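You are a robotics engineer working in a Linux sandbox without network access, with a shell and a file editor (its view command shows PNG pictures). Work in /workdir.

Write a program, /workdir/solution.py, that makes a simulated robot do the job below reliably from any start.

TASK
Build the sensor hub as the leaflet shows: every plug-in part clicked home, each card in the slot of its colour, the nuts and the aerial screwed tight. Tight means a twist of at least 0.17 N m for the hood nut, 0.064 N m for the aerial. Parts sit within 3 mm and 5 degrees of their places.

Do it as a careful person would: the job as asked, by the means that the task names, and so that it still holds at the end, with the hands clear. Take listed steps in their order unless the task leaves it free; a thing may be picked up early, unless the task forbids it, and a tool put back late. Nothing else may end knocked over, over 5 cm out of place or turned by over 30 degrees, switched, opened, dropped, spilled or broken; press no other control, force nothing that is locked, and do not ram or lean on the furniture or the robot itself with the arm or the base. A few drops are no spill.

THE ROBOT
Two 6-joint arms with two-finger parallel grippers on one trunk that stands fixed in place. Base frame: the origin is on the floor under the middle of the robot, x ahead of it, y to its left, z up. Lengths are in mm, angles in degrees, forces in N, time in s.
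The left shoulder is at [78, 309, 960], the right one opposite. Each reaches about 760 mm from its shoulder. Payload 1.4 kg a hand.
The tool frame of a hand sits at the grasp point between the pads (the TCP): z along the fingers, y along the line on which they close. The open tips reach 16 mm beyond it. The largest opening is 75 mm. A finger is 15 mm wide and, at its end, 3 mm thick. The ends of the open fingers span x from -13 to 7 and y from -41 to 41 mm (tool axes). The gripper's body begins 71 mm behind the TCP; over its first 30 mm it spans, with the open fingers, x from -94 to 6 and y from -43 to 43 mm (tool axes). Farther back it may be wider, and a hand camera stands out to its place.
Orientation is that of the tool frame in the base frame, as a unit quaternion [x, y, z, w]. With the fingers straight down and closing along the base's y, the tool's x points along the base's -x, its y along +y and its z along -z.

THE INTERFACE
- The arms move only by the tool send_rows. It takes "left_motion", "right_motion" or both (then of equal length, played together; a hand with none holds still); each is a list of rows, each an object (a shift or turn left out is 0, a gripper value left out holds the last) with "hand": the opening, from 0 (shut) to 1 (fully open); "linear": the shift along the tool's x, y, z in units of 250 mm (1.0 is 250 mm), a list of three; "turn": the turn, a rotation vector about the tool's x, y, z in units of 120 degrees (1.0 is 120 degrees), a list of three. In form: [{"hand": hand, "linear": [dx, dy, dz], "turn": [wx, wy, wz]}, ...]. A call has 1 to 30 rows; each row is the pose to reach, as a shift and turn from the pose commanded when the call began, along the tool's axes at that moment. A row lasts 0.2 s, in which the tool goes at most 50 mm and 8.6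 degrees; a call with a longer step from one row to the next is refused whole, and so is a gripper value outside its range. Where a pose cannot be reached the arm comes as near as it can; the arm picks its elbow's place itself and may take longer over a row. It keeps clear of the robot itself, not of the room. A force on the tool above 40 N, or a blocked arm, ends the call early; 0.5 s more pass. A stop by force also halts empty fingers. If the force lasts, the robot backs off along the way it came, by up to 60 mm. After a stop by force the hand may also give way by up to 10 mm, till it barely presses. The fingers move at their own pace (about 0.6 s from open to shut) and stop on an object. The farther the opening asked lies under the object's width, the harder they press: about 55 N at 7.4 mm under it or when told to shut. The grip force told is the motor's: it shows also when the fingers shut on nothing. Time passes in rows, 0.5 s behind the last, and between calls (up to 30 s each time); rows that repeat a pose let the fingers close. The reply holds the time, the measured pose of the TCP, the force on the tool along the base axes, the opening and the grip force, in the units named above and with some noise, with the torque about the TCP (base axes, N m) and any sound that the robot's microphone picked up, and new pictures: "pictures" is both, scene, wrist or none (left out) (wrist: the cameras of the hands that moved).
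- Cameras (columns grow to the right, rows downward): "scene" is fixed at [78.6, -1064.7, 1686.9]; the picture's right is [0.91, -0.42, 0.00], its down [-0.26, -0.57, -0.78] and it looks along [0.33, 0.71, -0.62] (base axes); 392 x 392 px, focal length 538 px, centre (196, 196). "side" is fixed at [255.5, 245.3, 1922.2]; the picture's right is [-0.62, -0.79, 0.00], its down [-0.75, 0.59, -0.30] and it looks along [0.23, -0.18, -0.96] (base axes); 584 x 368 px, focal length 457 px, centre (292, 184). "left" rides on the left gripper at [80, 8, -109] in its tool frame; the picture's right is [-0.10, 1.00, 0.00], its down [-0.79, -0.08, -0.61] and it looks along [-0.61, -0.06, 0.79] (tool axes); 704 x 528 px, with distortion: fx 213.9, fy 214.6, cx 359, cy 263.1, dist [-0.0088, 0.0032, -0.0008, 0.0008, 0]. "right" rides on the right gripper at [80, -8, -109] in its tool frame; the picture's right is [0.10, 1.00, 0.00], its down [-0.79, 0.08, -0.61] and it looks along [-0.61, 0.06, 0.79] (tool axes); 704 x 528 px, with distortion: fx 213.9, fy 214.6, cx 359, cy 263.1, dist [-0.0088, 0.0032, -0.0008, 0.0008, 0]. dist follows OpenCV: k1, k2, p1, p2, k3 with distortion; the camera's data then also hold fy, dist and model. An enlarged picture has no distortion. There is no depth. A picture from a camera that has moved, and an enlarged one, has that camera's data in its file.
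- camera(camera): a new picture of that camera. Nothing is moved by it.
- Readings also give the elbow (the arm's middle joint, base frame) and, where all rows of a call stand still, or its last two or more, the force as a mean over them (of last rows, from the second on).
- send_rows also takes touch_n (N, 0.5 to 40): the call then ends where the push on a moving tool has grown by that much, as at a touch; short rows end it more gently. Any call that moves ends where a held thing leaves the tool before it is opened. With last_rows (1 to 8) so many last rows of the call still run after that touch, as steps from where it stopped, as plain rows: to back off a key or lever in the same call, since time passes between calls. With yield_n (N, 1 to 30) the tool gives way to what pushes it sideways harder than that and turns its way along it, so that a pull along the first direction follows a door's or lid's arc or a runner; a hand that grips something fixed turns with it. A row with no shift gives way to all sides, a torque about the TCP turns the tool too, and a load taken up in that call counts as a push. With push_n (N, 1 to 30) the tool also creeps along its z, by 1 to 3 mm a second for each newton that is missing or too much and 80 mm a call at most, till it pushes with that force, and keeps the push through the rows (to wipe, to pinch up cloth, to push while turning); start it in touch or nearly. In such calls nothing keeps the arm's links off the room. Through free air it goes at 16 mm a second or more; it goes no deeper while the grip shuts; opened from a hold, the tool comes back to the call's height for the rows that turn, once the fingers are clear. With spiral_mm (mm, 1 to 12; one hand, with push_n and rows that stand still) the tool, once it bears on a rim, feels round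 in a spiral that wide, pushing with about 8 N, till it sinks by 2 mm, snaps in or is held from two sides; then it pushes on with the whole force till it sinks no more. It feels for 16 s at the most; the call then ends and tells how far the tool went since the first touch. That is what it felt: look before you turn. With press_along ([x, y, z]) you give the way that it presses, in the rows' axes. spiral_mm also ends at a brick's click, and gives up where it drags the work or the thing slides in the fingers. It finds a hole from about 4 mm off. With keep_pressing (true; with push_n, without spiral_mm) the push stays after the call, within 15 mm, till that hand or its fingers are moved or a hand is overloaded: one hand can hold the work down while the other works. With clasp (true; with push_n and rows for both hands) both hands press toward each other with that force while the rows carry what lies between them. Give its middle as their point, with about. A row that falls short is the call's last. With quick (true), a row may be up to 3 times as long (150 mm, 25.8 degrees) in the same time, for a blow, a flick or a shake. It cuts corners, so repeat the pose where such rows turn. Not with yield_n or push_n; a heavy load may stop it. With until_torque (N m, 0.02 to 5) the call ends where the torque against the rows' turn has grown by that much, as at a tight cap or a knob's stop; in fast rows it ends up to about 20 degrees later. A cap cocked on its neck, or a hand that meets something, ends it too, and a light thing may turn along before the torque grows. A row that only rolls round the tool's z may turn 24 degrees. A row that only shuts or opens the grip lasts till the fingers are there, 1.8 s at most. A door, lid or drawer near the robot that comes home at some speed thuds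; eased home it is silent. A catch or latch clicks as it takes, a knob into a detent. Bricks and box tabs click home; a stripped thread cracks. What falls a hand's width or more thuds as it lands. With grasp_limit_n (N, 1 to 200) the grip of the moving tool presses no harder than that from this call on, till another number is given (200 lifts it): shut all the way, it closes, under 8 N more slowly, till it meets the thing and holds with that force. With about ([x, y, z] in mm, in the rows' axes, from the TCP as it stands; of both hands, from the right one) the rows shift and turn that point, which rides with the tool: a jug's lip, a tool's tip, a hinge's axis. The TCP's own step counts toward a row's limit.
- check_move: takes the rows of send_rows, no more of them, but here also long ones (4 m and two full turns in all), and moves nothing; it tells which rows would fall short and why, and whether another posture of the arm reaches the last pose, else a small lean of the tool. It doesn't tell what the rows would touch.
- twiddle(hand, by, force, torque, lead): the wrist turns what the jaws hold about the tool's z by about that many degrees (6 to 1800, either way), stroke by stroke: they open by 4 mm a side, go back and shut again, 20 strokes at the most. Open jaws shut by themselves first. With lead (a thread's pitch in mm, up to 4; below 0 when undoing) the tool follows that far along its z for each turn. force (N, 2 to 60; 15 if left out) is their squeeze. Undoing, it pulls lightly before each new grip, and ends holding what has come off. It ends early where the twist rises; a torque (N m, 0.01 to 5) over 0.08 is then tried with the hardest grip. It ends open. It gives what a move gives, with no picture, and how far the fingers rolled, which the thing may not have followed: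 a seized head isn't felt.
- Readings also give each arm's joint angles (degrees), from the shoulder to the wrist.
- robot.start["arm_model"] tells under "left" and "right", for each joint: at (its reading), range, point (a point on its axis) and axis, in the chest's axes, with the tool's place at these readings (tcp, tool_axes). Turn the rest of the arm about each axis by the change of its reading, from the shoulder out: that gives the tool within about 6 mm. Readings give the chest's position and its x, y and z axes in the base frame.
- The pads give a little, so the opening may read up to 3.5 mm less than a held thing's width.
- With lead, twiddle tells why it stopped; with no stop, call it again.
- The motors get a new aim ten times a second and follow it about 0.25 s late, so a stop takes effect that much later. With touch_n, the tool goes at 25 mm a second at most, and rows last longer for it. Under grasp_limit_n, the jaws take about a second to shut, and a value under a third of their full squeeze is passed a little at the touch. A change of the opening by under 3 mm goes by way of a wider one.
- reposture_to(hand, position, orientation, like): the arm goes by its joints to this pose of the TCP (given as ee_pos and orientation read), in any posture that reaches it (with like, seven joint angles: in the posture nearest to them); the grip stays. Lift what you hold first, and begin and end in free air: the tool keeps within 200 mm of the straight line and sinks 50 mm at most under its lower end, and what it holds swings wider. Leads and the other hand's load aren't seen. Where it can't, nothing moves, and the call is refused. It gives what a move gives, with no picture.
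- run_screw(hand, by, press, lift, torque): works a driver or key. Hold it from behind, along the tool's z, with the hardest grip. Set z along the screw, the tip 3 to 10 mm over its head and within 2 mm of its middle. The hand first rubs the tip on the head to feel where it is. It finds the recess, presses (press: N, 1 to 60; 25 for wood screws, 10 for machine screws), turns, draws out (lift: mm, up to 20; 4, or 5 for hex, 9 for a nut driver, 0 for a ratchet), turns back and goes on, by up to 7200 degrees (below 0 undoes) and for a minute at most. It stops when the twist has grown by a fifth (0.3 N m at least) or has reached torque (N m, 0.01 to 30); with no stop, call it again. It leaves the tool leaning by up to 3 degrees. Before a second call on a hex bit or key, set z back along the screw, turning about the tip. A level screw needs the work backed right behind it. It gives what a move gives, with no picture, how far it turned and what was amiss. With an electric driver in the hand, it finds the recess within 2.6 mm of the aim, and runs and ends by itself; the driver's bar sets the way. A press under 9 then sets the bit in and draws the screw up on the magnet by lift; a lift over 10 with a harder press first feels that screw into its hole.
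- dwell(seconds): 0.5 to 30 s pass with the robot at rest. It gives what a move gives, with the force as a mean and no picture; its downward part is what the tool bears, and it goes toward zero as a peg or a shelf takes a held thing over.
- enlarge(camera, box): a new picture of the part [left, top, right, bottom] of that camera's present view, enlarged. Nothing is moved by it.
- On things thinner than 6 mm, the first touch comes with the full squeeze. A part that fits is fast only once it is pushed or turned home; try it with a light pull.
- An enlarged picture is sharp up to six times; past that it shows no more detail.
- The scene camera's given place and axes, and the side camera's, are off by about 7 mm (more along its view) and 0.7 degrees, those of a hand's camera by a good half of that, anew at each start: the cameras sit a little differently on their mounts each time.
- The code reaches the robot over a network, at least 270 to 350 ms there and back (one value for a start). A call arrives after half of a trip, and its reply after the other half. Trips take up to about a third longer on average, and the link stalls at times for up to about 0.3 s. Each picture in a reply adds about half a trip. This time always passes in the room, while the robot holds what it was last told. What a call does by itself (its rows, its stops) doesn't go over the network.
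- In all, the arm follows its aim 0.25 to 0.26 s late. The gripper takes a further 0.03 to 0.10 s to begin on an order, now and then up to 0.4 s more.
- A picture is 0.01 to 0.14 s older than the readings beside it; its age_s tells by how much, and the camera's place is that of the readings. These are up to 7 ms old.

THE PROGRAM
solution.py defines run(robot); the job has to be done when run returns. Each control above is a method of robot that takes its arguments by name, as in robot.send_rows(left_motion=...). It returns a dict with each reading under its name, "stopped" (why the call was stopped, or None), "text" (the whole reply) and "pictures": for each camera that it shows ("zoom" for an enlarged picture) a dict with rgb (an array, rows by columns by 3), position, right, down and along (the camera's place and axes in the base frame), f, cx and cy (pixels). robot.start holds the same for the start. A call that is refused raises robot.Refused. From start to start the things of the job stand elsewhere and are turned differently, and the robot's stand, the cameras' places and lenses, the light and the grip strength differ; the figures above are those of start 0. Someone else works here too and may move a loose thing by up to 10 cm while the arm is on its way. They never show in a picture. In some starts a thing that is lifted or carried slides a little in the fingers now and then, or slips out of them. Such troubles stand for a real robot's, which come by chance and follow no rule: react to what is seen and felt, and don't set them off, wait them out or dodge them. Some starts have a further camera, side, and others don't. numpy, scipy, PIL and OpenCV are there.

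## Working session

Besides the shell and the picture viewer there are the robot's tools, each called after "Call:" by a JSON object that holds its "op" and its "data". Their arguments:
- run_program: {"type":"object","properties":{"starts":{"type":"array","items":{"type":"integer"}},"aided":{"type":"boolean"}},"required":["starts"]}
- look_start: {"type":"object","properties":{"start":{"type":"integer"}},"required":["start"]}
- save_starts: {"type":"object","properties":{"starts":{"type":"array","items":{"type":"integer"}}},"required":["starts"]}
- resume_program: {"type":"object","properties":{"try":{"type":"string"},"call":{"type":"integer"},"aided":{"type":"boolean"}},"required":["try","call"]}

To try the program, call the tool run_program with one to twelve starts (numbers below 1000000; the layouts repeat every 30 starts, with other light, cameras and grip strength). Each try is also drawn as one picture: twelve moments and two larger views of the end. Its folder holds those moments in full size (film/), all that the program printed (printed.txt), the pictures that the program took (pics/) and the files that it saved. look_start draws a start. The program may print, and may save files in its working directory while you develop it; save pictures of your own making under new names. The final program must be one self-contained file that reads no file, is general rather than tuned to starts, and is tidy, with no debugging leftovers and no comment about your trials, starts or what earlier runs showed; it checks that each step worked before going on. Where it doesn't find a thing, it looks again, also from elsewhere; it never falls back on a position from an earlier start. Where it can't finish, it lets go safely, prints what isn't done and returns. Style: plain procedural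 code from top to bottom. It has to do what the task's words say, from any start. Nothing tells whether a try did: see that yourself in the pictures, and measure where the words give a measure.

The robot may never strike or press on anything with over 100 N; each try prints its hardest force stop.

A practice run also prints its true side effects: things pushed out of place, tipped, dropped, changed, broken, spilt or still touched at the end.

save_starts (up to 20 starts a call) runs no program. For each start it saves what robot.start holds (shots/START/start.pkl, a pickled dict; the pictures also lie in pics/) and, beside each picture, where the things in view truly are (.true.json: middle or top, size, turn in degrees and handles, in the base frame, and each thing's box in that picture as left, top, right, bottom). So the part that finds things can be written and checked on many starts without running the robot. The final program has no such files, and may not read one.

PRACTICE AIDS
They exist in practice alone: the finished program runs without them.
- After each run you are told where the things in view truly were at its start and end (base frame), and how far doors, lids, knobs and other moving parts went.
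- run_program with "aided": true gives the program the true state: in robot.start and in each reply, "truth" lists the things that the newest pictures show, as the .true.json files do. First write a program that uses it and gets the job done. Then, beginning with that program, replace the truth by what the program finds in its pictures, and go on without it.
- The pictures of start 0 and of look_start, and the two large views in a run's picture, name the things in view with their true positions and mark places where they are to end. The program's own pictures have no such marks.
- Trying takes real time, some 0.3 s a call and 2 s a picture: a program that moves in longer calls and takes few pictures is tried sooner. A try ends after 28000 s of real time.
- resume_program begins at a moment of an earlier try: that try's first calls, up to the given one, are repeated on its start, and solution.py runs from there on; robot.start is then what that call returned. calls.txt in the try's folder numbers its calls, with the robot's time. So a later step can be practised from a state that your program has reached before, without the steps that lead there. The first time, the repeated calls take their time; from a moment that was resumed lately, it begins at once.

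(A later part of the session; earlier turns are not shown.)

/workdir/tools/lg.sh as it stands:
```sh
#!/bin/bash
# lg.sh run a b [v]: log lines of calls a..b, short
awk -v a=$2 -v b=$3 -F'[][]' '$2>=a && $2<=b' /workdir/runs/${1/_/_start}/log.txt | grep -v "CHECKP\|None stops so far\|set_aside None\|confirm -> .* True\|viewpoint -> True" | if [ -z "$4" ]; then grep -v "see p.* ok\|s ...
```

```bash
cd /workdir; cat src/m_build.py src/n_main.py
```

```text
# ---------------------------------------------------------------- building the hub

# How high over its place a part first meets what guides it there, and below which height it is past that.
RIMS = {'board': (6.5, 2.5), 'hood': (13, 3.5), 'nut': (9.5, 7.6), 'aerial': (5.5, 3.8),
        **{kind: (SOCKETS[kind][2], SOCKETS[kind][2] + 0.3) for kind in SOCKETS}, **{colour: (20, 13) for colour in CARDS}}
# For what is screwed on: the grip under which the fingers slip when it is tight, and the twist to reach.
TIGHT = {'nut': (36, 0.26), 'aerial': (30, 0.13)}
# How far a plug leans when it is set into its socket, and how far it is then drawn back from the socket's corner.
LEAN = 7
SETBACK = 3.5


def see_hub(picture, job):
    """Corrects the poses of the hub's large parts by a picture. Tells whether the one that a job builds on was seen."""
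    seen = {kind: register(picture, the(kind)) for kind in BIG[::-1] if kind == 'chassis' or the(kind)['home']}
    return seen[job['base']]


def look_at_job(hands, job, thing):
    """Looks at a job's place and its part with each of the hands. Tells whether both were seen."""
    base = part = False
    for hand in hands:
        big = job['kind'] in BIG
        picture = snap(hand, corners_of(the('chassis')) if big else np.array([goal_of(job)[:3, 3], place_of(thing)]), 10 if big else 60)
        if not (seen := see_hub(picture, job)) and hand == hands[-1] and not base:
            loosen(the('chassis'), (15, 15, 0, 0, 0, 5))
            seen = see_hub(picture, job)
        base |= seen
        part |= see_held(picture, thing)
    return base and part


def height_over(job, thing):
    return apply(inv(goal_of(job)), pose_of(thing)[:3, 3])[2]


def way_round(hand, job):
    """Which way round the held part is to go on: a nut at the start of a stroke, a fuse as suits the hand."""
    if job['kind'] in SCREWED:
        return turn(0, 0, next(iter(turning_range(hand, goal_of(job), inv(own_pose(ARMS[hand]['held'])))), 0) - 6)
    turns, cloud = [turn(0, 0, angle) for angle in range(0, 360, SYMMETRY.get(job['kind'], 360))], obstacles()
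    tools = [goal_of(job) @ way @ inv(own_pose(ARMS[hand]['held'])) for way in turns]
    return turns[np.argmin([reach_cost(hand, pose) + min(9, crowding(ARMS[hand]['width'] + 4, pose, cloud, 2.5)) for pose in tools])]


def watching(hand, job, tool):
    """Brings the other hand to where its camera sees the job from another side. Gives the hands that see it."""
    kind = job['kind']
    target = apply(goal_of(job), vec(80 * SIDE[hand], 0, CORNERS[kind][:, 2].max()) if kind in BIG else vec(0, 0, RIMS[kind][0] + 5))
    view = viewpoint(OTHER[hand], target, 240 if kind in BIG else 210, 55, working=joints_for(hand, tool(0)))
    if view is None:
        return [hand]
    travel(OTHER[hand], view, 75, alone=False)
    return [hand, OTHER[hand]]


def line_up(hand, job, tool):
    """Brings the held part to a little over its place, by sight. Gives the hands that watch, or none if that fails."""
    kind, thing = job['kind'], ARMS[hand]['held']
    heights = (100, 55, 22) if kind == 'hood' else (90, 45, 16) if kind == 'board' else RIMS[kind][0] + vec(35, 9)
    if min(leeway(joints_for(hand, tool(height))) for height in (0, HEADROOM[kind])) < -1:
        return []
    loosen(the('chassis'), (0.3, 0.3, 0, 0, 0, 0.1))
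    travel(hand, tool(heights[0]))
    hands = watching(hand, job, tool) if kind not in SOCKETS and holding(hand) else [hand]
    for height in heights[1:]:
        seen = holding(hand) and look_at_job(hands, job, thing)
        if holding(hand) and hands == [hand] and (not seen or doubt_of(thing) > 1.6):
            hands = watching(hand, job, tool)
            seen = look_at_job(hands, job, thing)
        if not seen:
            return []
        settle(hand, tool(height), 2, 2, goal_of(job)[:3, 3])
        if miss_of(hand, tool(height), pose_of(thing)[:3, 3])[0] > 10:
            return []
    return hands


def leaning(kind, corner, offset):
    """A plug's pose over its socket when it leans toward a corner of it, drawn back from that by an offset."""
    low = shift(*corner * HOLDS[kind][2:4] / 2, 0)
    return shift(*-offset * corner, 0) @ low @ turn(-LEAN * corner[1], LEAN * corner[0], 0) @ inv(low)


def roomy_corners(hand, job, tool):
    """The corners of a socket toward which the held plug can lean, the best first."""
    cloud, kind, corners = obstacles(), job['kind'], np.array(list(itertools.product((-1.0, 1.0), repeat=2)))
    costs = np.zeros(4)
    for (i, corner), offset in itertools.product(enumerate(corners), (0, SETBACK)):
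        pose = tool(RIMS[kind][0] - 1, leaning(kind, corner, offset))
        costs[i] += min(20, reach_cost(hand, pose)) + (5 - clearance(gripper(ARMS[hand]['width']), pose, cloud, 5)) ** 2 / 8
    return [corners[i] for i in np.argsort(costs) if costs[i] < costs.min() + 1.5]


def tuck_in(hand, job, tool, corner):
    """Sets a leaning plug down with its low corner in the socket, pushes that into the socket's corner, and rights it."""
    kind, rim = job['kind'], RIMS[job['kind']][0]
    point, way = apply(goal_of(job), vec(0, 0, rim)), goal_of(job)[:3, :2] @ corner
    settle(hand, tool(rim, leaning(kind, corner, SETBACK)), 1.2, 3, point, 3.5)
    bear(hand, tool(rim - 2, leaning(kind, corner, SETBACK)), point, 2, 4)
    cornered, righted = joints_for(hand, tool(rim - 1.5, leaning(kind, corner, 0))), joints_for(hand, tool(rim - 1.5))
    path = [*np.linspace(ARMS[hand]['q'], cornered, 8)[1:], *np.linspace(cornered, righted, 11), *[righted] * 11]
    sideways, down = np.interp(range(30), (0, 7, 19, 22), (0.8, 3, 3, 0)), np.interp(range(30), (12, 20, 25, 28), (3, 7, 7, 1))
    play({hand: leading(hand, path, 1000) + (np.outer(sideways, way) - np.outer(down, (0, 0, 1))) @ yielding(hand, point)[:, :3].T})


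def lower_in(hand, job, tool):
    """Lowers the held part straight into what guides it to its place."""
    kind, point, rim = job['kind'], goal_of(job)[:3, 3], RIMS[job['kind']][0]
    settle(hand, tool(rim), 0.6, 5, point + (0, 0, rim), *((5, 115) if kind in BIG else (3, 30)))
    bear(hand, tool(rim - 10 if kind in SCREWED else 0), point, 3, 7)


def is_caught(hand, job):
    """Tugs a part that stands on a stud to and fro, which also leads it over the stud's middle. Tells whether it stays put."""
    thing, point, here = ARMS[hand]['held'], goal_of(job)[:3, 3], tool_pose(hand)
    way, ends = 8 * unit((point - pose_of(thing)[:3, 3]) * (1, 1, 0)), []
    for tug in (way, -way):
        play({hand: leading(hand, [joints_for(hand, shift(*tug) @ here)], 3) - 2.5 * yielding(hand, point)[:, 2]})
        ends.append(pose_of(thing)[:2, 3])
    play({hand: leading(hand, [joints_for(hand, here)], 4) - 2.5 * yielding(hand, point)[:, 2]})
    return norm(ends[0] - ends[1]) < 6


def is_in_place(job, thing):
    """Whether a part is past the rim of what guides it; a large one has to be down in its place."""
    kind, (rim, past) = job['kind'], RIMS[job['kind']]
    points = CORNERS[kind] * (1, 1, 0) * (kind in BIG)
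    off = apply(inv(goal_of(job)) @ pose_of(thing), points) - points
    height, aside = off[:, 2].max(), np.linalg.norm(off[:, :2], axis=1).max()
    return height < past and aside < 2 + min(rim - height, 7) / 2


def has_entered(hands, job, thing):
    loosen(thing, (1, 1, 2, 1, 1, 1) if job['kind'] in BIG else (0.3, 0.3, 0.4, 0.5, 0.5, 0.5))
    return (look_at_job(hands, job, thing) or job['kind'] not in BIG) and is_in_place(job, thing)


def clicked(since):
    return WORLD['heard'][since:][-1:] == ['snap']


def grip_anew(hand):
    """Lets a part settle in its socket and takes it again a little higher up. Tells whether the fingers have it."""
    arm, thing = ARMS[hand], ARMS[hand]['held']
    pose = pose_of(thing)
    play({hand: [resting(hand)] * 3}, arm['width'] + 6)
    slide(hand, raised(tool_pose(hand), 2 + (pose @ arm['hold']['pose'] - tool_pose(hand))[2, 3]), pace=6)
    grip(hand, 0)
    set_pose(thing, pose, (1, 1, 1.5, 3, 3, 1), hand)
    return abs(arm['width'] + 1 - arm['hold']['width']) < 3


def push_home(hand, job, tool, since):
    """Bears down on a plug-in part, harder each time, till it has clicked.

    While the board lies loose, one that is all the way down counts without a click: a pull would lift the board."""
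    thing, give = ARMS[hand]['held'], -yielding(hand, goal_of(job)[:3, 3])[:, 2]
    for force in (18, 24, 29):
        if force > 18 and not clicked(since) and height_over(job, thing) < min(RIMS[job['kind']][0] - 1.5, 8) and not grip_anew(hand):
            let_go(hand)
            break
        if not clicked(since):
            rest = resting(hand, joints_for(hand, tool(0)))
            play({hand: [rest + give * part for part in [*np.linspace(6, force, 7), force, force, *np.linspace(force, 2, 5)]]})
    return clicked(since) or (not the('hood')['home'] and height_over(job, thing) < 2)


def twist_of(hand):
    """The torque that the wrist's roll joint exerts beyond its friction."""
    return np.radians(abs(ARMS[hand]['aim'] - ARMS[hand]['q'])[5] - FRICTION[5]) * STIFFNESS[5]


def stays_on(hand):
    """Pulls lightly at the held part. Tells whether its thread holds it."""
    here = tool_pose(hand)
    play({hand: leading(hand, [joints_for(hand, raised(here, 8))], 4)})
    rise = (tool_pose(hand) - here)[2, 3]
    play({hand: [resting(hand)] * 2})
    return rise < 4.5


def screw_home(hand, job):
    """Turns a nut or the aerial down its thread stroke by stroke, till two slow tries have met the twist that it needs."""
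    thing, (squeeze, wanted), point = ARMS[hand]['held'], TIGHT[job['kind']], goal_of(job)[:3, 3]
    hold, width = inv(own_pose(thing)), ARMS[hand]['width']
    angles = turning_range(hand, goal_of(job), hold)
    if len(angles) < 9:
        return False

    def stroke(height, sweep, step=20):
        return [joints_for(hand, goal_of(job) @ upright(0, 0, height, angles[0] - angle) @ hold) for angle in np.linspace(0, sweep, int(sweep / step) + 2)]

    def pressing(path, pace):
        aims = leading(hand, path, pace)
        return {hand: aims[:1] + list(aims[1:] - 1.5 * yielding(hand, point)[:, 2])}

    def resists():
        for q in stroke(height, min(55, sweep), 8)[1:]:
            if not play(pressing([q], 18)) or twist_of(hand) > wanted:
                return ARMS[hand]['synced']
        return False
    park(OTHER[hand])
    height, sweep, stiff, tight, turned = height_over(job, thing), np.ptp(angles), False, 0, 0
    for _ in range(2 * int(3000 / sweep) + 6):
        grip(hand, 0, grasp_limit_n=squeeze)
        if abs(ARMS[hand]['width'] - width) > 4:
            grip(hand, width + 10, grasp_limit_n=200)
            let_go(hand)
            lose(thing)
            return False
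        if stiff:
            stiff = resists()
            tight += stiff
        else:
            stiff = not play(pressing(stroke(height, sweep)[1:], 130), quick=True, until_torque=wanted) or twist_of(hand) > wanted
            if not turned and not stays_on(hand):
                grip(hand, 0, grasp_limit_n=200)
                return False
            turned += sweep
        if tight == 2 or turned > 4000:
            break
        grip(hand, width + 26)
        height, back = 1.5, (angles[0] - yaw_of(inv(goal_of(job)) @ pose_of(thing)) + 30) % 360 - 30
        follow(hand, stroke(9, max(back, 0))[::-1], 130, quick=True)
        settle(hand, tool_pose(hand, stroke(height, 0)[0]), 1.5, 3)
    grip(hand, width + 10, grasp_limit_n=200)
    if not tight:
        print(f"The {job['kind']} turns on and on, and may not be tight.")
    return True


def set_home(job, thing):
    kind, turned = job['kind'], yaw_of(inv(goal_of(job)) @ pose_of(thing))
    slack = (0.5, 0.5, 0.3, 0.1, 0.1, 0.2) if kind in BIG else (0.3, 0.3, 0.5, 1, 1, 1)
    set_pose(thing, goal_of(job) @ turn(0, 0, turned - wrap(turned, SYMMETRY.get(kind, 360))), slack, home=the(job['base']))
    job['done'] = True


def fit_in(hand, job):
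    """Puts the held part in its place, and lets go of it once it is home."""
    thing, kind, way = ARMS[hand]['held'], job['kind'], way_round(hand, job)

    def tool(height, lean=np.eye(4)):
        return goal_of(job) @ shift(0, 0, height) @ lean @ way @ inv(own_pose(thing))
    job['failed'].append((hand, ARMS[hand]['hold']['pose']))
    hands = line_up(hand, job, tool)
    for number in range(6):
        since = len(WORLD['heard'])
        if number == 1 and hands == [hand]:
            hands = watching(hand, job, tool)
        if not (hands and holding(hand) and look_at_job(hands, job, thing)):
            return
        if kind in SOCKETS:
            corners = roomy_corners(hand, job, tool)
            tuck_in(hand, job, tool, corners[number % len(corners)])
        else:
            lower_in(hand, job, tool)
        if clicked(since) or ((kind not in SCREWED or is_caught(hand, job)) and has_entered(hands, job, thing)):
            if kind in BIG or (screw_home(hand, job) if kind in SCREWED else push_home(hand, job, tool, since)):
                job['failed'].pop()
                if thing['hand']:
                    let_go(hand)
                return set_home(job, thing)
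        if not holding(hand):
            return
        slide(hand, raised(tool_pose(hand), max(4, RIMS[kind][0] + 9 - height_over(job, thing))), pace=12)
        if kind in SCREWED:
            hands = line_up(hand, job, tool) if abs(yaw_of(inv(tool(0)) @ tool_pose(hand))) > 30 else hands


def check_board():
    """Looks from two sides whether the board still sits on its pins, and puts it back if it does not."""
    job, board, seen = JOBS[0], the('board'), False
    if not job['done'] or the('hood')['home']:
        return
    set_pose(board, pose_of(board), (3, 3, 3, 2, 2, 2))
    for hand in HANDS:
        if (view := viewpoint(hand, goal_of(job)[:3, 3], 300)) is not None:
            travel(hand, view, 75)
            loosen(the('chassis'), (2, 2, 0, 0, 0, 1))
            picture = snap(hand, corners_of(the('chassis')), 15)
            seen |= register(picture, the('chassis')) & register(picture, board)
    if seen and is_in_place(job, board):
        return set_home(job, board)
    job['done'] = False
    do_job(job)


def do_job(job):
    """Fetches a part and fits it, with several tries. The board is checked before it is covered, and after a setback on it."""
    for number in range(5):
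        if not job['done'] and (job['kind'] == 'hood' or (number and job['base'] == 'board')):
            check_board()
        hand = fetch(job) if not job['done'] and (job['base'] == 'chassis' or the(job['base'])['home']) else None
        if hand is None:
            break
        fit_in(hand, job)
        set_aside(hand)


def prepare():
    pictures = survey(lambda: False)
    look_for_lost()
    if search('chassis'):
        map_table(pictures)


def attempt(step, *arguments):
    """Runs a step. If the robot refuses a call in it, the hands put down what they hold."""
    for action in (lambda: step(*arguments), clear_hands):
        try:
            return action()
        except WORLD['robot'].Refused as refusal:
            print('Refused:', refusal)
            for arm in ARMS.values():
                arm['synced'] = False


def clear_hands():
    for hand in HANDS:
        set_aside(hand)
    for hand in HANDS:
        park(hand)


def run(robot):
    begin(robot)
    attempt(prepare)
    if the('chassis')['found']:
        attempt(place_chassis)
        for job in JOBS:
            attempt(do_job, job)
    attempt(clear_hands)
    undone = [job['kind'] for job in JOBS if not job['done']]
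    print('Not done: ' + ', '.join(undone) if undone else 'The hub is built.')
```

```bash
cd /workdir; cat src/i_find.py
```

```text
# ---------------------------------------------------------------- finding the things

# Per material: the range of hue (degrees), of saturation, and of brightness against the table's.
LOOKS = {'pcb': (135, 175, 0.3, 1, 0.1, 3), 'hood': (195, 235, 0.3, 1, 0.1, 3), 'gold': (33, 58, 0.45, 1, 0.35, 3),
         'blue': (200, 235, 0.4, 1, 0.25, 3), 'yellow': (33, 62, 0.27, 1, 0.45, 3), 'red': (-18, 10, 0.25, 1, 0.25, 3),
         'orange': (11, 36, 0.45, 1, 0.35, 3), 'purple': (-105, -60, 0.25, 1, 0.2, 3), 'green': (100, 148, 0.28, 1, 0.25, 3),
         'cream': (25, 70, 0.11, 0.45, 0.55, 3), 'black': (-180, 360, 0, 0.45, 0, 0.6)}
MAIN = {'board': 'pcb', 'hood': 'hood', 'relay': 'orange', 'fuse': 'purple', 'terminal': 'green', 'flex': 'cream',
        'aerial': 'black', 'nut': 'black', **{colour: colour for colour in CARDS}}
BIG = ('chassis', 'board', 'hood')
RAISED = {'board': 5, 'aerial': 3}
WIDE = (152, 0, 566, 310.5)
SURVEY = [(480, 50, 960, -15, 24), (330, 50, 975, -20, 2), (350, 260, 975, -5, -2), (530, 270, 960, -5, 22),
          (500, 470, 960, 10, 20), (350, 490, 975, 15, 1)]
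SECOND_SURVEY = [(430, -40, 980, -50, 15), (300, 130, 960, 30, -10), (330, 400, 960, -40, -5), (560, 130, 920, 10, 35),
                 (580, 380, 920, -25, 35), (330, 600, 960, -10, 0)]
GRID = np.stack(np.meshgrid(np.arange(150, 950, 4.0), np.arange(-800, 800, 4.0), [TABLE], indexing='ij'), -1)[:, :, 0]


def grounded(kind, pose):
    """A thing's pose, turned like another, in which it touches the table."""
    pose = shift(*-apply(pose, MIDDLES[kind] * (1, 1, 0))) @ pose
    return shift(0, 0, -foot_of(kind, pose)) @ pose


def foot_of(kind, pose):
    """How high over the table a thing's lowest point is."""
    return apply(pose, CORNERS[kind])[:, 2].min() - TABLE


def perched(kind, pose):
    return kind not in BIG and foot_of(kind, pose) > 11


def resting_poses(kind):
    """The ways in which a thing can rest on the table, upright first."""
    turns = [turn(0, 0, 0)]
    if kind in CARDS:
        turns += [turn(0, side * angle, 0) for angle in (81, 62, 40, 100, 135) for side in (-1, 1)] + [turn(180, 0, 0)]
    elif kind in ('nut', 'aerial'):
        turns += [turn(0, 90, 0)]
    elif kind == 'hood':
        turns += [turn(-90, 0, 0), turn(90, 0, 0)]
    elif kind in SOCKETS:
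        turns += [turn(0, 90, 0), turn(0, -90, 0), turn(-90, 0, 0), turn(90, 0, 0), turn(180, 0, 0)]
    return [grounded(kind, pose) for pose in turns]


def on_level(picture, pixels, height, view=None):
    """Where the rays through the pixels meet a level plane."""
    camera = camera_pose(picture['hand'], picture['q']) if view is None else inv(view)
    ray = rays(picture, pixels) @ camera[:3, :3].T
    return camera[:3, 3] + ray * (height - camera[2, 3]) / np.minimum(ray[..., 2:], -0.05)


def pixels_of(picture, points):
    return project(picture, apply(inv(camera_pose(picture['hand'], picture['q'])), points))


def hues(picture):
    """Hue, saturation and brightness, with the table's colour taken as a grey of brightness 1."""
    image = cv2.GaussianBlur(np.asarray(picture['rgb'], np.float32), (0, 0), 0.8)
    spots = pixels_of(picture, GRID[55:150:2, 90:330:2])
    inside = in_frame(picture, spots)
    table = np.median(sample(image, spots)[inside] if inside.sum() > 20 else image.reshape(-1, 3), 0)
    return cv2.cvtColor(image / table.astype(np.float32), cv2.COLOR_RGB2HSV)


def blobs(colours, material):
    """The convex hulls of the patches that have a material's colour."""
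    low, high, pale, deep, dark, light = LOOKS[material]
    hue, saturation, brightness = np.moveaxis(colours, -1, 0)
    mask = ((hue - low) % 360 < high - low) & (saturation >= pale) & (saturation <= deep) & (brightness > dark) & (brightness < light)
    mask = cv2.morphologyEx(mask.astype(np.uint8), cv2.MORPH_OPEN, np.ones((2, 2), np.uint8))
    mask = cv2.morphologyEx(mask, cv2.MORPH_CLOSE, np.ones((3, 3), np.uint8))
    return [cv2.convexHull(c).astype(np.float32)[:, 0] for c in cv2.findContours(mask, cv2.RETR_EXTERNAL, cv2.CHAIN_APPROX_SIMPLE)[0]
            if cv2.contourArea(c) > 12]


def centroid(polygon):
    moments = cv2.moments(polygon)
    return vec(moments['m10'], moments['m01']) / max(moments['m00'], 1e-6)


def stands_free(colours, hull):
    """Whether mostly bare table lies round a patch."""
    middle = centroid(hull)
    ring = np.concatenate([np.linspace(a, b, int(norm(a - b) / 2) + 1) for a, b in zip(hull, np.roll(hull, 1, 0))])
    _, saturation, brightness = sample(colours, (ring + 6 * unit(ring - middle))[None])[0].T
    return ((saturation < 0.1) & (brightness > 0.6)).mean() > 0.4


def covering(picture, view, points, pose, hull):
    """Shifts a pose on its level till its points' outline lies on a patch. Gives how well they overlap, and the pose."""
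    height, width = picture['rgb'].shape[:2]
    border, area = np.float32([(0, 0), (width, 0), (width, height), (0, height)]), cv2.contourArea(hull)
    middle = apply(pose, points.mean(0))
    target = on_level(picture, centroid(hull), middle[2], view)
    pose = shift(*target - middle) @ pose
    for _ in range(3):
        drawn = cv2.convexHull(project(picture, apply(view @ pose, points)).astype(np.float32))
        shown, part = cv2.intersectConvexConvex(drawn, border)
        if shown < 0.6 * cv2.contourArea(drawn) or not 0.3 < shown / area < 3:
            return -1 * (not 0.15 < shown / area < 6), pose
        pose = shift(*target - on_level(picture, centroid(part), middle[2], view)) @ pose
    common = cv2.intersectConvexConvex(part, hull)[0]
    return common / (area + shown - common), pose


def silhouette_poses(picture, kind, hull, rise=0):
    """The poses in which a thing's main colour best covers a patch, resting on the table or that much higher."""
    points = np.concatenate([body['points'] for body in SHAPES[kind] if MATERIALS[body['material']] == MAIN[kind]])
    view, options = inv(camera_pose(picture['hand'], picture['q'])), []
    for number, rest in enumerate(resting_poses(kind)):
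        rest = shift(0, 0, rise or RAISED.get(kind, 0)) @ rest
        if covering(picture, view, points, rest, hull)[0] >= 0:
            yaws = range(0, 1 if kind in ('nut', 'aerial') and number == 0 else 360, 12)
            ranked = [covering(picture, view, points, turn(0, 0, yaw) @ rest, hull) for yaw in yaws]
            peaks = maximum_filter1d([overlap for overlap, _ in ranked], 5, mode='wrap')
            options += [(overlap + 0.15 * (number == 0 and kind not in CARDS), overlap, pose)
                        for (overlap, pose), peak in zip(ranked, peaks) if overlap == peak > 0.55]
    options = [option[1:] for option in sorted(options, key=lambda option: -option[0])[:12]]
    if kind in CARDS or rise:
        for step in (12, 12, 8, 8, 4, 4):
            tips = [shift(*MIDDLES[kind]) @ turn(*step * way) @ shift(*-MIDDLES[kind]) for way in np.vstack([np.eye(3), -np.eye(3)])]
            options = [max([option] + [covering(picture, view, points, option[1] @ tip, hull) for tip in tips], key=first) for option in options]
    return [pose for _, pose in options]


def standoff_poses(picture, colours):
    """The chassis's poses that put most of its brass standoffs on brass-coloured spots."""
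    spots = np.array([on_level(picture, centroid(hull), TABLE + PLATE + 5)[:2] @ (1, 1j) for hull in blobs(colours, 'gold')
                      if cv2.contourArea(hull) < 500])
    pattern, options = np.array(STANDOFFS) @ (1, 1j), []
    for (a, b), (c, d) in itertools.product(itertools.combinations(spots, 2), itertools.permutations(pattern, 2)):
        if abs(c - d) > 100 and abs(abs(a - b) / abs(c - d) - 1) < 0.12:
            rate = (b - a) / (d - c)
            misses = np.abs((a + rate * (pattern - c))[:, None] - spots).min(1)
            middle = a - rate * c
            options.append((np.clip(misses, 0, 12).sum(), upright(middle.real, middle.imag, TABLE, np.degrees(np.angle(rate)))))
    best = [pose for miss, pose in sorted(options, key=first)[:1] if miss < 42]
    return best + [pose @ turn(0, 0, 180) for pose in best]


def slot_poses(picture, colours):
    """The board's poses that put its blue, yellow and red slots on a row of patches of these colours."""
    spots = [[on_level(picture, centroid(hull), TABLE + 14)[:2] @ (1, 1j) for hull in blobs(colours, colour)
              if cv2.contourArea(hull) > 200] for colour in CARDS]
    rows = [(abs(abs(red - blue) - 56) + abs(blue + red - 2 * yellow), (blue + yellow + red) / 3, red - blue)
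            for blue, yellow, red in itertools.product(*spots)]
    return [upright(middle.real, middle.imag, TABLE + 12, np.degrees(np.angle(way)) + extra) @ inv(shift(*PLACES['yellow'][0], 0))
            for miss, middle, way in sorted(rows, key=first)[:1] if miss < 25 for extra in (0, -8, 8)]


def looseness(kind, pose):
    """How far a thing that rests somewhere may be from one of its resting poses."""
    if perched(kind, pose):
        return vec(10, 10, 6, 15, 15, 15)
    return vec(10, 10, 4, 10, 10, 10) if kind in CARDS + BIG[1:] else vec(10, 10, 2, 2, 2, 10) if kind == 'aerial' \
        else vec(10, 10, 0.4, 0.3, 0.3, 10)


def best_match(picture, thing, poses):
    """Fits a thing to a picture from each of the poses. Gives the best fit's score, its pose as seen, and where it began."""
    kind, others, fits = thing['kind'], scenery(picture, thing), [(0, None, None)]
    camera, rates = linearised(lambda: camera_pose(picture['hand'], picture['q']), SLOTS[picture['hand']])
    doubt = np.sqrt(np.diag(rates @ WORLD['spread'] @ rates.T))
    for pose in poses:
        slack = np.hypot(looseness(kind, pose), vec(0, 0, 3 + doubt[:3].max(), *[1.5 + doubt[3:].max()] * 2, 0))
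        axes, guess = np.kron(np.eye(2), pose[:3, :3]), inv(camera) @ pose
        search = (20 if kind in BIG else 8) * picture['f'] / guess[2, 3]
        seen, share, _, _ = fit(picture, SHAPES[kind], guess, axes.T @ np.diag(slack ** 2) @ axes, others, search)
        fits.append((support(picture, SHAPES[kind], seen, others) * (share > 0.6), seen, pose))
    return max(fits, key=first)


def recognise(picture, thing, poses):
    """Adopts the best of the fits from these poses, if it is a good one. A plug or nut is tried standing first."""
    kind = thing['kind']
    standing = [pose for pose in poses if lean_of(pose) < 1 or kind in CARDS or perched(kind, pose)]
    score, seen, rest = best_match(picture, thing, standing)
    if score < 12 and len(standing) < len(poses) and 'bench' in WORLD:
        lying = best_match(picture, thing, [pose for pose in poses if lean_of(pose) >= 1])
        score, seen, rest = lying if lying[0] > 1.5 * max(score, 10) else (score, seen, rest)
    if score < 8:
        return False
    if thing['found']:
        return register(picture, thing, 0.6, 40, seen)
    pose = camera_pose(picture['hand'], picture['q']) @ seen
    middle = apply(pose, MIDDLES[kind])
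    if kind not in CARDS + BIG[1:] and not perched(kind, rest):
        pose = upright(*middle, yaw_of(pose @ inv(rest))) @ shift(*-apply(rest, MIDDLES[kind])) @ rest
    level = middle[2] + (foot_of(kind, rest) if perched(kind, rest) else RAISED.get(kind, 0)) - foot_of(kind, pose)
    pose = shift(*on_level(picture, pixels_of(picture, middle), level) - middle) @ pose
    if any(norm(apply(pose, MIDDLES[kind]) - place_of(other)) < 20 for other in things_of(kind) if other['found'] and not other['home']):
        return False
    set_pose(thing, pose, looseness(kind, pose) * (3, 3, 1, 1, 1, 1))
    thing['found'] = register(picture, thing, 0.6, 30, seen)
    return thing['found']


def corners_of(thing):
    return apply(pose_of(thing), CORNERS[thing['kind']])


def big_poses(picture, colours, kind):
    if kind == 'chassis':
        return standoff_poses(picture, colours)
    hulls = sorted(blobs(colours, MAIN[kind]), key=cv2.contourArea)[-2:]
    return slot_poses(picture, colours) * (kind == 'board') + [pose for hull in hulls for pose in silhouette_poses(picture, kind, hull)[:6]]


def shows_bare(picture, colours, thing):
    """Whether a picture shows nothing but bare table where a thing should be."""
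    pixels = pixels_of(picture, place_of(thing) + 7 * np.array(list(itertools.product((-1, 0, 1), repeat=3))))
    _, saturation, brightness = sample(colours, pixels[None])[0].T
    return (in_frame(picture, pixels) & (saturation < 0.08) & (np.abs(brightness - 1) < 0.25)).all()


def hidden_by(picture, materials, margin):
    """The pixels, with a margin, that show the hands' and the known things' bodies of these materials."""
    mask = np.zeros(picture['rgb'].shape[:2], np.uint8)
    for shape, pose in scenery(picture):
        for body in shape:
            corners = apply(pose, body['points'])
            if corners[:, 2].min() > 5 and MATERIALS[body['material']] in materials:
                cv2.fillConvexPoly(mask, cv2.convexHull(project(picture, corners).astype(np.int32)), 1)
    return cv2.dilate(mask, np.ones((2 * margin + 1,) * 2, np.uint8))


def patches(picture, colours, kind):
    """The patches that may show a small part on the table or fallen on the hub, each with the height of what it lies on."""
    for hull in blobs(colours, MAIN[kind]):
        if stands_free(colours, hull) and np.isinf(cast(picture, scenery(picture), centroid(hull)[None])[0][0]):
            yield hull, 0
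    if 'bench' in WORLD:
        decks = [(base, pose_of(the(base)) @ shift(0, 0, top)) for base, top in (('hood', LID), ('board', 4), ('chassis', PLATE))
                 if base == 'chassis' or the(base)['home']]
        for hull in blobs(np.where(hidden_by(picture, (MAIN[kind], 'finger'), 2)[..., None], np.float32((0, 0, 1)), colours), MAIN[kind]):
            yield from [(hull, deck[2, 3] - TABLE) for base, deck in decks
                        if (abs(apply(inv(deck), on_level(picture, centroid(hull), deck[2, 3] + 6))) < CORNERS[base].max(0) + 5).all()][:1]


def discover(hand):
    """Looks over what the hand's camera sees, and takes a closer look at whatever may be a missing thing."""
    picture = enlarged(hand, WIDE)
    colours = hues(picture)
    for thing in sorted(things_of(*BIG), key=lambda thing: not thing['found']):
        if not thing['found'] or (in_frame(picture, pixels_of(picture, corners_of(thing))).mean() > 0.7
                                  and not register(picture, thing, 0.65, 30) and not thing['hand']):
            recognise(picture, thing, big_poses(picture, colours, thing['kind']))
    if the('chassis')['found']:
        WORLD.setdefault('back', place_of(the('chassis'))[0] + 240)
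    for thing in known():
        if thing['kind'] not in BIG and not thing['home'] and not thing['hand'] and shows_bare(picture, colours, thing):
            lose(thing)
    for kind in [kind for kind in MAIN if kind not in BIG and not all(thing['found'] for thing in things_of(kind))]:
        for hull, rise in patches(picture, colours, kind):
            missing = [thing for thing in things_of(kind) if not thing['found']]
            place = on_level(picture, centroid(hull), TABLE + rise + (6 if kind in CARDS + ('flex',) else MIDDLES[kind][2]))
            if (missing and place[0] < WORLD.get('back', 750) and in_frame(picture, hull).all()
                    and all(norm((place_of(other) - place)[:2]) > 14 for other in known() if other['kind'] not in BIG and not other['home'])
                    and (poses := silhouette_poses(picture, kind, hull, rise))
                    and not recognise(snap(hand, apply(poses[0], CORNERS[kind]), 15), missing[0], poses)):
                WORLD['suspects'].append((kind, place))
    return picture


def confirm(hand, thing):
    """Takes a close look at a loose thing, to see that it is still there and which way round. Else it counts as lost."""
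    picture, pose, middle = snap(hand, corners_of(thing), 18), pose_of(thing), shift(*MIDDLES[thing['kind']])
    score, seen, _ = best_match(picture, thing, [pose])
    if thing['kind'] not in SYMMETRY:
        rival, turned, other = best_match(picture, thing, [pose @ middle @ turn(0, 0, 180) @ inv(middle)])
        if rival > max(1.05 * score + 2, 8):
            set_pose(thing, other, looseness(thing['kind'], pose))
            score, seen = rival, turned
    if score > 5 and not register(picture, thing, 0.55, 25, seen):
        loosen(thing, looseness(thing['kind'], pose))
        score *= register(picture, thing, 0.55, 40, seen)
    if score <= 5:
        lose(thing)
    return thing['found']


def lose(thing):
    WORLD['suspects'].append((thing['kind'], place_of(thing)))
    WORLD['lost'] = True
    if thing['hand']:
        ARMS[thing['hand']]['held'] = None
    thing.update(found=False, hand=None, home=None)


def survey(done, views=SURVEY):
    """Looks over the bench from one place after another, until done() holds. Gives the pictures."""
    pictures = []
    for hand, side in SIDE.items():
        for number, (x, y, z, yaw, tilt) in enumerate(views):
            if ARMS[hand]['held'] is None and not done():
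                travel(hand, shift(x, side * y, z) @ pointing(side * yaw, tilt), 25 if number == 2 else 75)
                if number in (1, 2):
                    find_fingers(hand)
                pictures.append(discover(hand))
    return pictures


def look_round(kinds, done):
    """Looks from two sides at the places where things of these kinds were last seen or may have been glimpsed."""
    suspects, visited = [place for kind, place in WORLD['suspects'][::-1] if kind in kinds], []
    WORLD['suspects'] = [suspect for suspect in WORLD['suspects'] if suspect[0] not in kinds]
    for place in suspects:
        if len(visited) < 4 and all(norm((place - other)[:2]) > 60 for other in visited):
            visited.append(place)
            hand = 'left' if place[1] > 0 else 'right'
            outward = np.degrees(np.arctan2(*(place - shoulder(hand)[:3, 3])[1::-1]))
            for aside in (-35, 35):
                pose = None if done() or ARMS[hand]['held'] else viewpoint(hand, vec(*place[:2], TABLE), 290, 25, outward + aside)
                if pose is not None:
                    travel(hand, pose, 75)
                    discover(hand)


def look_for_lost():
    """If something has gone missing, looks for it before anything is put on top of it."""
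    if WORLD.pop('lost', False):
        look_round([thing['kind'] for thing in THINGS if not thing['found']], lambda: len(known()) == len(THINGS))


def search(kind):
    """Looks for a loose thing of a kind, from more and more places. Tells whether one is known then."""
    def done():
        return any(thing['found'] and not thing['home'] for thing in things_of(kind))
    for views in ([], SURVEY, SECOND_SURVEY):
        survey(done, views)
        look_round([kind], done)
    return done()


# ---------------------------------------------------------------- room on the bench

def cells_of(points):
    cells = np.rint((points[..., :2] - GRID[0, 0, :2]) / 4).astype(int)
    return np.clip(cells[..., 0], 0, GRID.shape[0] - 1), np.clip(cells[..., 1], 0, GRID.shape[1] - 1)


def footprints(outlines):
    """The cells of the grid that lie under any of some sets of points."""
    mask = np.zeros(GRID.shape[:2], np.uint8)
    for points in outlines:
        cv2.fillConvexPoly(mask, cv2.convexHull(np.stack(cells_of(points)[::-1], 1).astype(np.int32)), 1)
    return mask > 0


def distance_from(mask):
    return 4 * cv2.distanceTransform((~mask).astype(np.uint8), cv2.DIST_L2, 5)


def map_table(pictures):
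    """Finds the cells of the grid where the bench would be bare, were all parts taken away, and the leaflet that leans behind them."""
    bare, busy = np.zeros((2,) + GRID.shape[:2])
    for picture in pictures:
        colours, pixels = hues(picture), pixels_of(picture, GRID)
        light = cv2.GaussianBlur(np.log(colours[..., 2] + 0.05), (0, 0), 0.8)
        edges = cv2.morphologyEx(light, cv2.MORPH_GRADIENT, np.ones((3, 3), np.uint8))
        odd = cv2.dilate(((edges > 0.09) | (colours[..., 1] > 0.15) | (colours[..., 2] < 0.5)).astype(np.uint8), np.ones((3, 3), np.uint8))
        seen = in_frame(picture, pixels) & (sample(hidden_by(picture, MATERIALS, 9), pixels) == 0)
        bare += seen & (sample(odd, pixels) == 0)
        busy += seen & (sample(odd, pixels) > 0)
    parts = distance_from(footprints(corners_of(thing) for thing in known() if thing['kind'] not in RAISED))
    hub = distance_from(footprints(corners_of(thing) for thing in known() if thing['kind'] in ('chassis', 'hood')))
    free = (bare > 1.5 * busy) | ((parts < 35) & (busy == 0)) | (hub < 10)
    _, labels, sizes, _ = cv2.connectedComponentsWithStats((~free).astype(np.uint8))
    free |= (sizes[labels, cv2.CC_STAT_AREA] < 70) & (parts < 45)
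    for thing in known():
        if thing['kind'] in RAISED:
            free &= distance_from(footprints([corners_of(thing)])) > (12 if thing['kind'] == 'board' else 28)
    labels = cv2.connectedComponents((distance_from(~free) > 6).astype(np.uint8), connectivity=4)[1]
    WORLD['bench'] = distance_from(labels == np.bincount(labels[(hub < 100) & (labels > 0)]).argmax()) < 6
    behind = np.flatnonzero(np.abs(GRID[0, :, 1] - place_of(the('chassis'))[1]) < 250)[::2]
    foot = GRID[-1 - WORLD['bench'][::-1, behind].argmax(0), behind]
    WORLD['leaflet'] = np.concatenate([foot + (4 + height / 4, 0, height) for height in range(0, 320, 10)])
```

```bash
cd /workdir; export OMP_NUM_THREADS=1 OPENBLAS_NUM_THREADS=1; W=150 tools/lg.sh 029_314 290 400 | head -70
```

```text
[290] t583 pick -> True width 39.5
[290] t583 line_up left board goal [422.9 26.8 767 ] y-91.4 l0.1
[296] t603 settle -> [1.2 -0.2 0.1] F[-0 1 -1]
[299] t607 settle -> [1.3 -0.7 0.1] F[0 -0 -0]
[299] t607 line_up -> ['left', 'right'] [-0.8 -1 15.3 0.1 0.1 -0 ] q[41 55 64 62 89 -49]
[306] t616 settle -> [0.2 3.7 0.5] F[0 -1 -2]
[307] t619 bear -> [1.2 0.4 0.2] F[2 -2 6]
[307] t619 lower_in -> [0.4 -1.1 0.4 -0.1 0.1 0.1]
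[309] t619 has_entered -> board True [0.3 -0.5 0.9 -0.1 -0.1 0 ]
[311] t624 do_job -> board DONE=True cpu 141
[311] t624 do_job ===== blue [-95 20]
[311] t624 pick left blue fit w32 open48 tilt50 at [502.7 419.3 742.4] y92.2 l62.3 q[3 54 81 50 139 100]
[314] t637 lose blue [503 400 753]
[314] t637 confirm -> blue False
[316] t637 pick -> False width 47.6
[319] recog p319 blue 12 YES [500 397 757] 91 60 1.0s
[319] t646 pick left blue fit w32 open48 tilt60 at [499.9 416 745.9] y91.2 l60.4 q[6 56 82 52 149 106]
[321] t653 lose blue [500 397 757]
[321] t653 confirm -> blue False
[323] t653 pick -> False width 47.4
[326] recog p326 blue 12 YES [501 396 755] 92 60 1.0s
[326] t661 pick left blue fit w32 open48 tilt60 at [501.1 415 744.1] y92.3 l59.8 q[6 56 83 50 149 106]
[328] t668 lose blue [501 396 755]
[328] t668 confirm -> blue False
[330] t668 pick -> False width 47.6
[333] recog p333 blue 12 YES [500 396 756] 92 60 1.3s
[333] t676 pick left blue fit w32 open48 tilt60 at [500.7 415.3 744.5] y92.0 l59.7 q[6 55 83 50 149 105]
[335] t684 lose blue [500 396 756]
[335] t684 confirm -> blue False
[337] t684 pick -> False width 47.6
[340] recog p340 blue 12 YES [501 396 756] 92 60 1.3s
[340] t691 pick left blue fit w32 open48 tilt60 at [501.1 415.2 744.4] y92.1 l59.7 q[6 55 83 50 149 105]
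[342] t699 lose blue [501 396 756]
[342] t699 confirm -> blue False
[344] t699 pick -> False width 47.7
[347] recog p347 blue 12 YES [501 396 755] 93 60 1.3s
[347] t708 pick left blue fit w32 open48 tilt48 at [501.4 414.8 743.6] y92.8 l59.9 q[3 50 88 43 137 98]
[350] t718 settle -> [2 -1 0.3] F[1 0 1]
[351] see p351 l blue NO sh 0.52 chi -1 srch 46 d [2.2 0.6 0.8 0.2 -2.1 -1.3] sd [0.9 0.5 3.7 0.8 0.7 0.7] 0.2s
[352] t718 lose blue [499 397 758]
[352] t718 confirm -> blue False
[352] t718 pick -> False width 47.6
[355] recog p355 blue 12 YES [500 397 756] 91 60 1.0s
[355] t725 pick left blue fit w32 open48 tilt60 at [499.9 416.3 745.3] y91.4 l60.5 q[6 56 82 52 149 106]
[357] t732 lose blue [500 397 756]
[357] t732 confirm -> blue False
[359] t732 pick -> False width 47.6
[362] recog p362 blue 12 YES [500 396 756] 92 60 1.3s
[362] t741 pick left blue fit w32 open48 tilt60 at [500.7 415.1 744.4] y91.9 l59.6 q[6 55 83 50 148 105]
[364] t749 lose blue [500 396 756]
[364] t749 confirm -> blue False
[366] t749 pick -> False width 47.8
[369] recog p369 blue 12 YES [500 396 755] 92 60 1.2s
[369] t758 pick left blue fit w32 open48 tilt60 at [501 415.1 744.3] y91.9 l59.7 q[6 56 83 50 149 105]
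[371] t766 lose blue [500 396 755]
[371] t766 confirm -> blue False
[373] t766 pick -> False width 47.8
[376] recog p376 blue 12 YES [500 396 755] 92 60 1.2s
[376] t774 pick left blue fit w32 open48 tilt60 at [500.8 415 743.9] y92.1 l59.7 q[6 55 83 50 149 105]
[378] t782 lose blue [500 396 755]
[378] t782 confirm -> blue False
[380] t782 pick -> False width 47.6
[380] t782 do_job -> blue DONE=False cpu 189
[380] t782 do_job ===== yellow [-67 20]
[383] recog p383 blue 12 YES [500 396 755] 92 60 1.0s
[383] t791 pick left yellow give w56 open72 tilt2 at [422.9 555.8 741 ] y-179.9 l79.4 q[-34 57 73 53 91 -30]
[386] t799 settle -> [0.4 1.1 0.1] F[-0 0 1]
[388] t801 settle -> [1.1 0.6 0.1] F[2 2 1]
[389] t803 bear -> [2.2 6.1 0.1] F[-1 -2 3]
[389] t803 feel_bench True dz -1.2 chi 1.6
```

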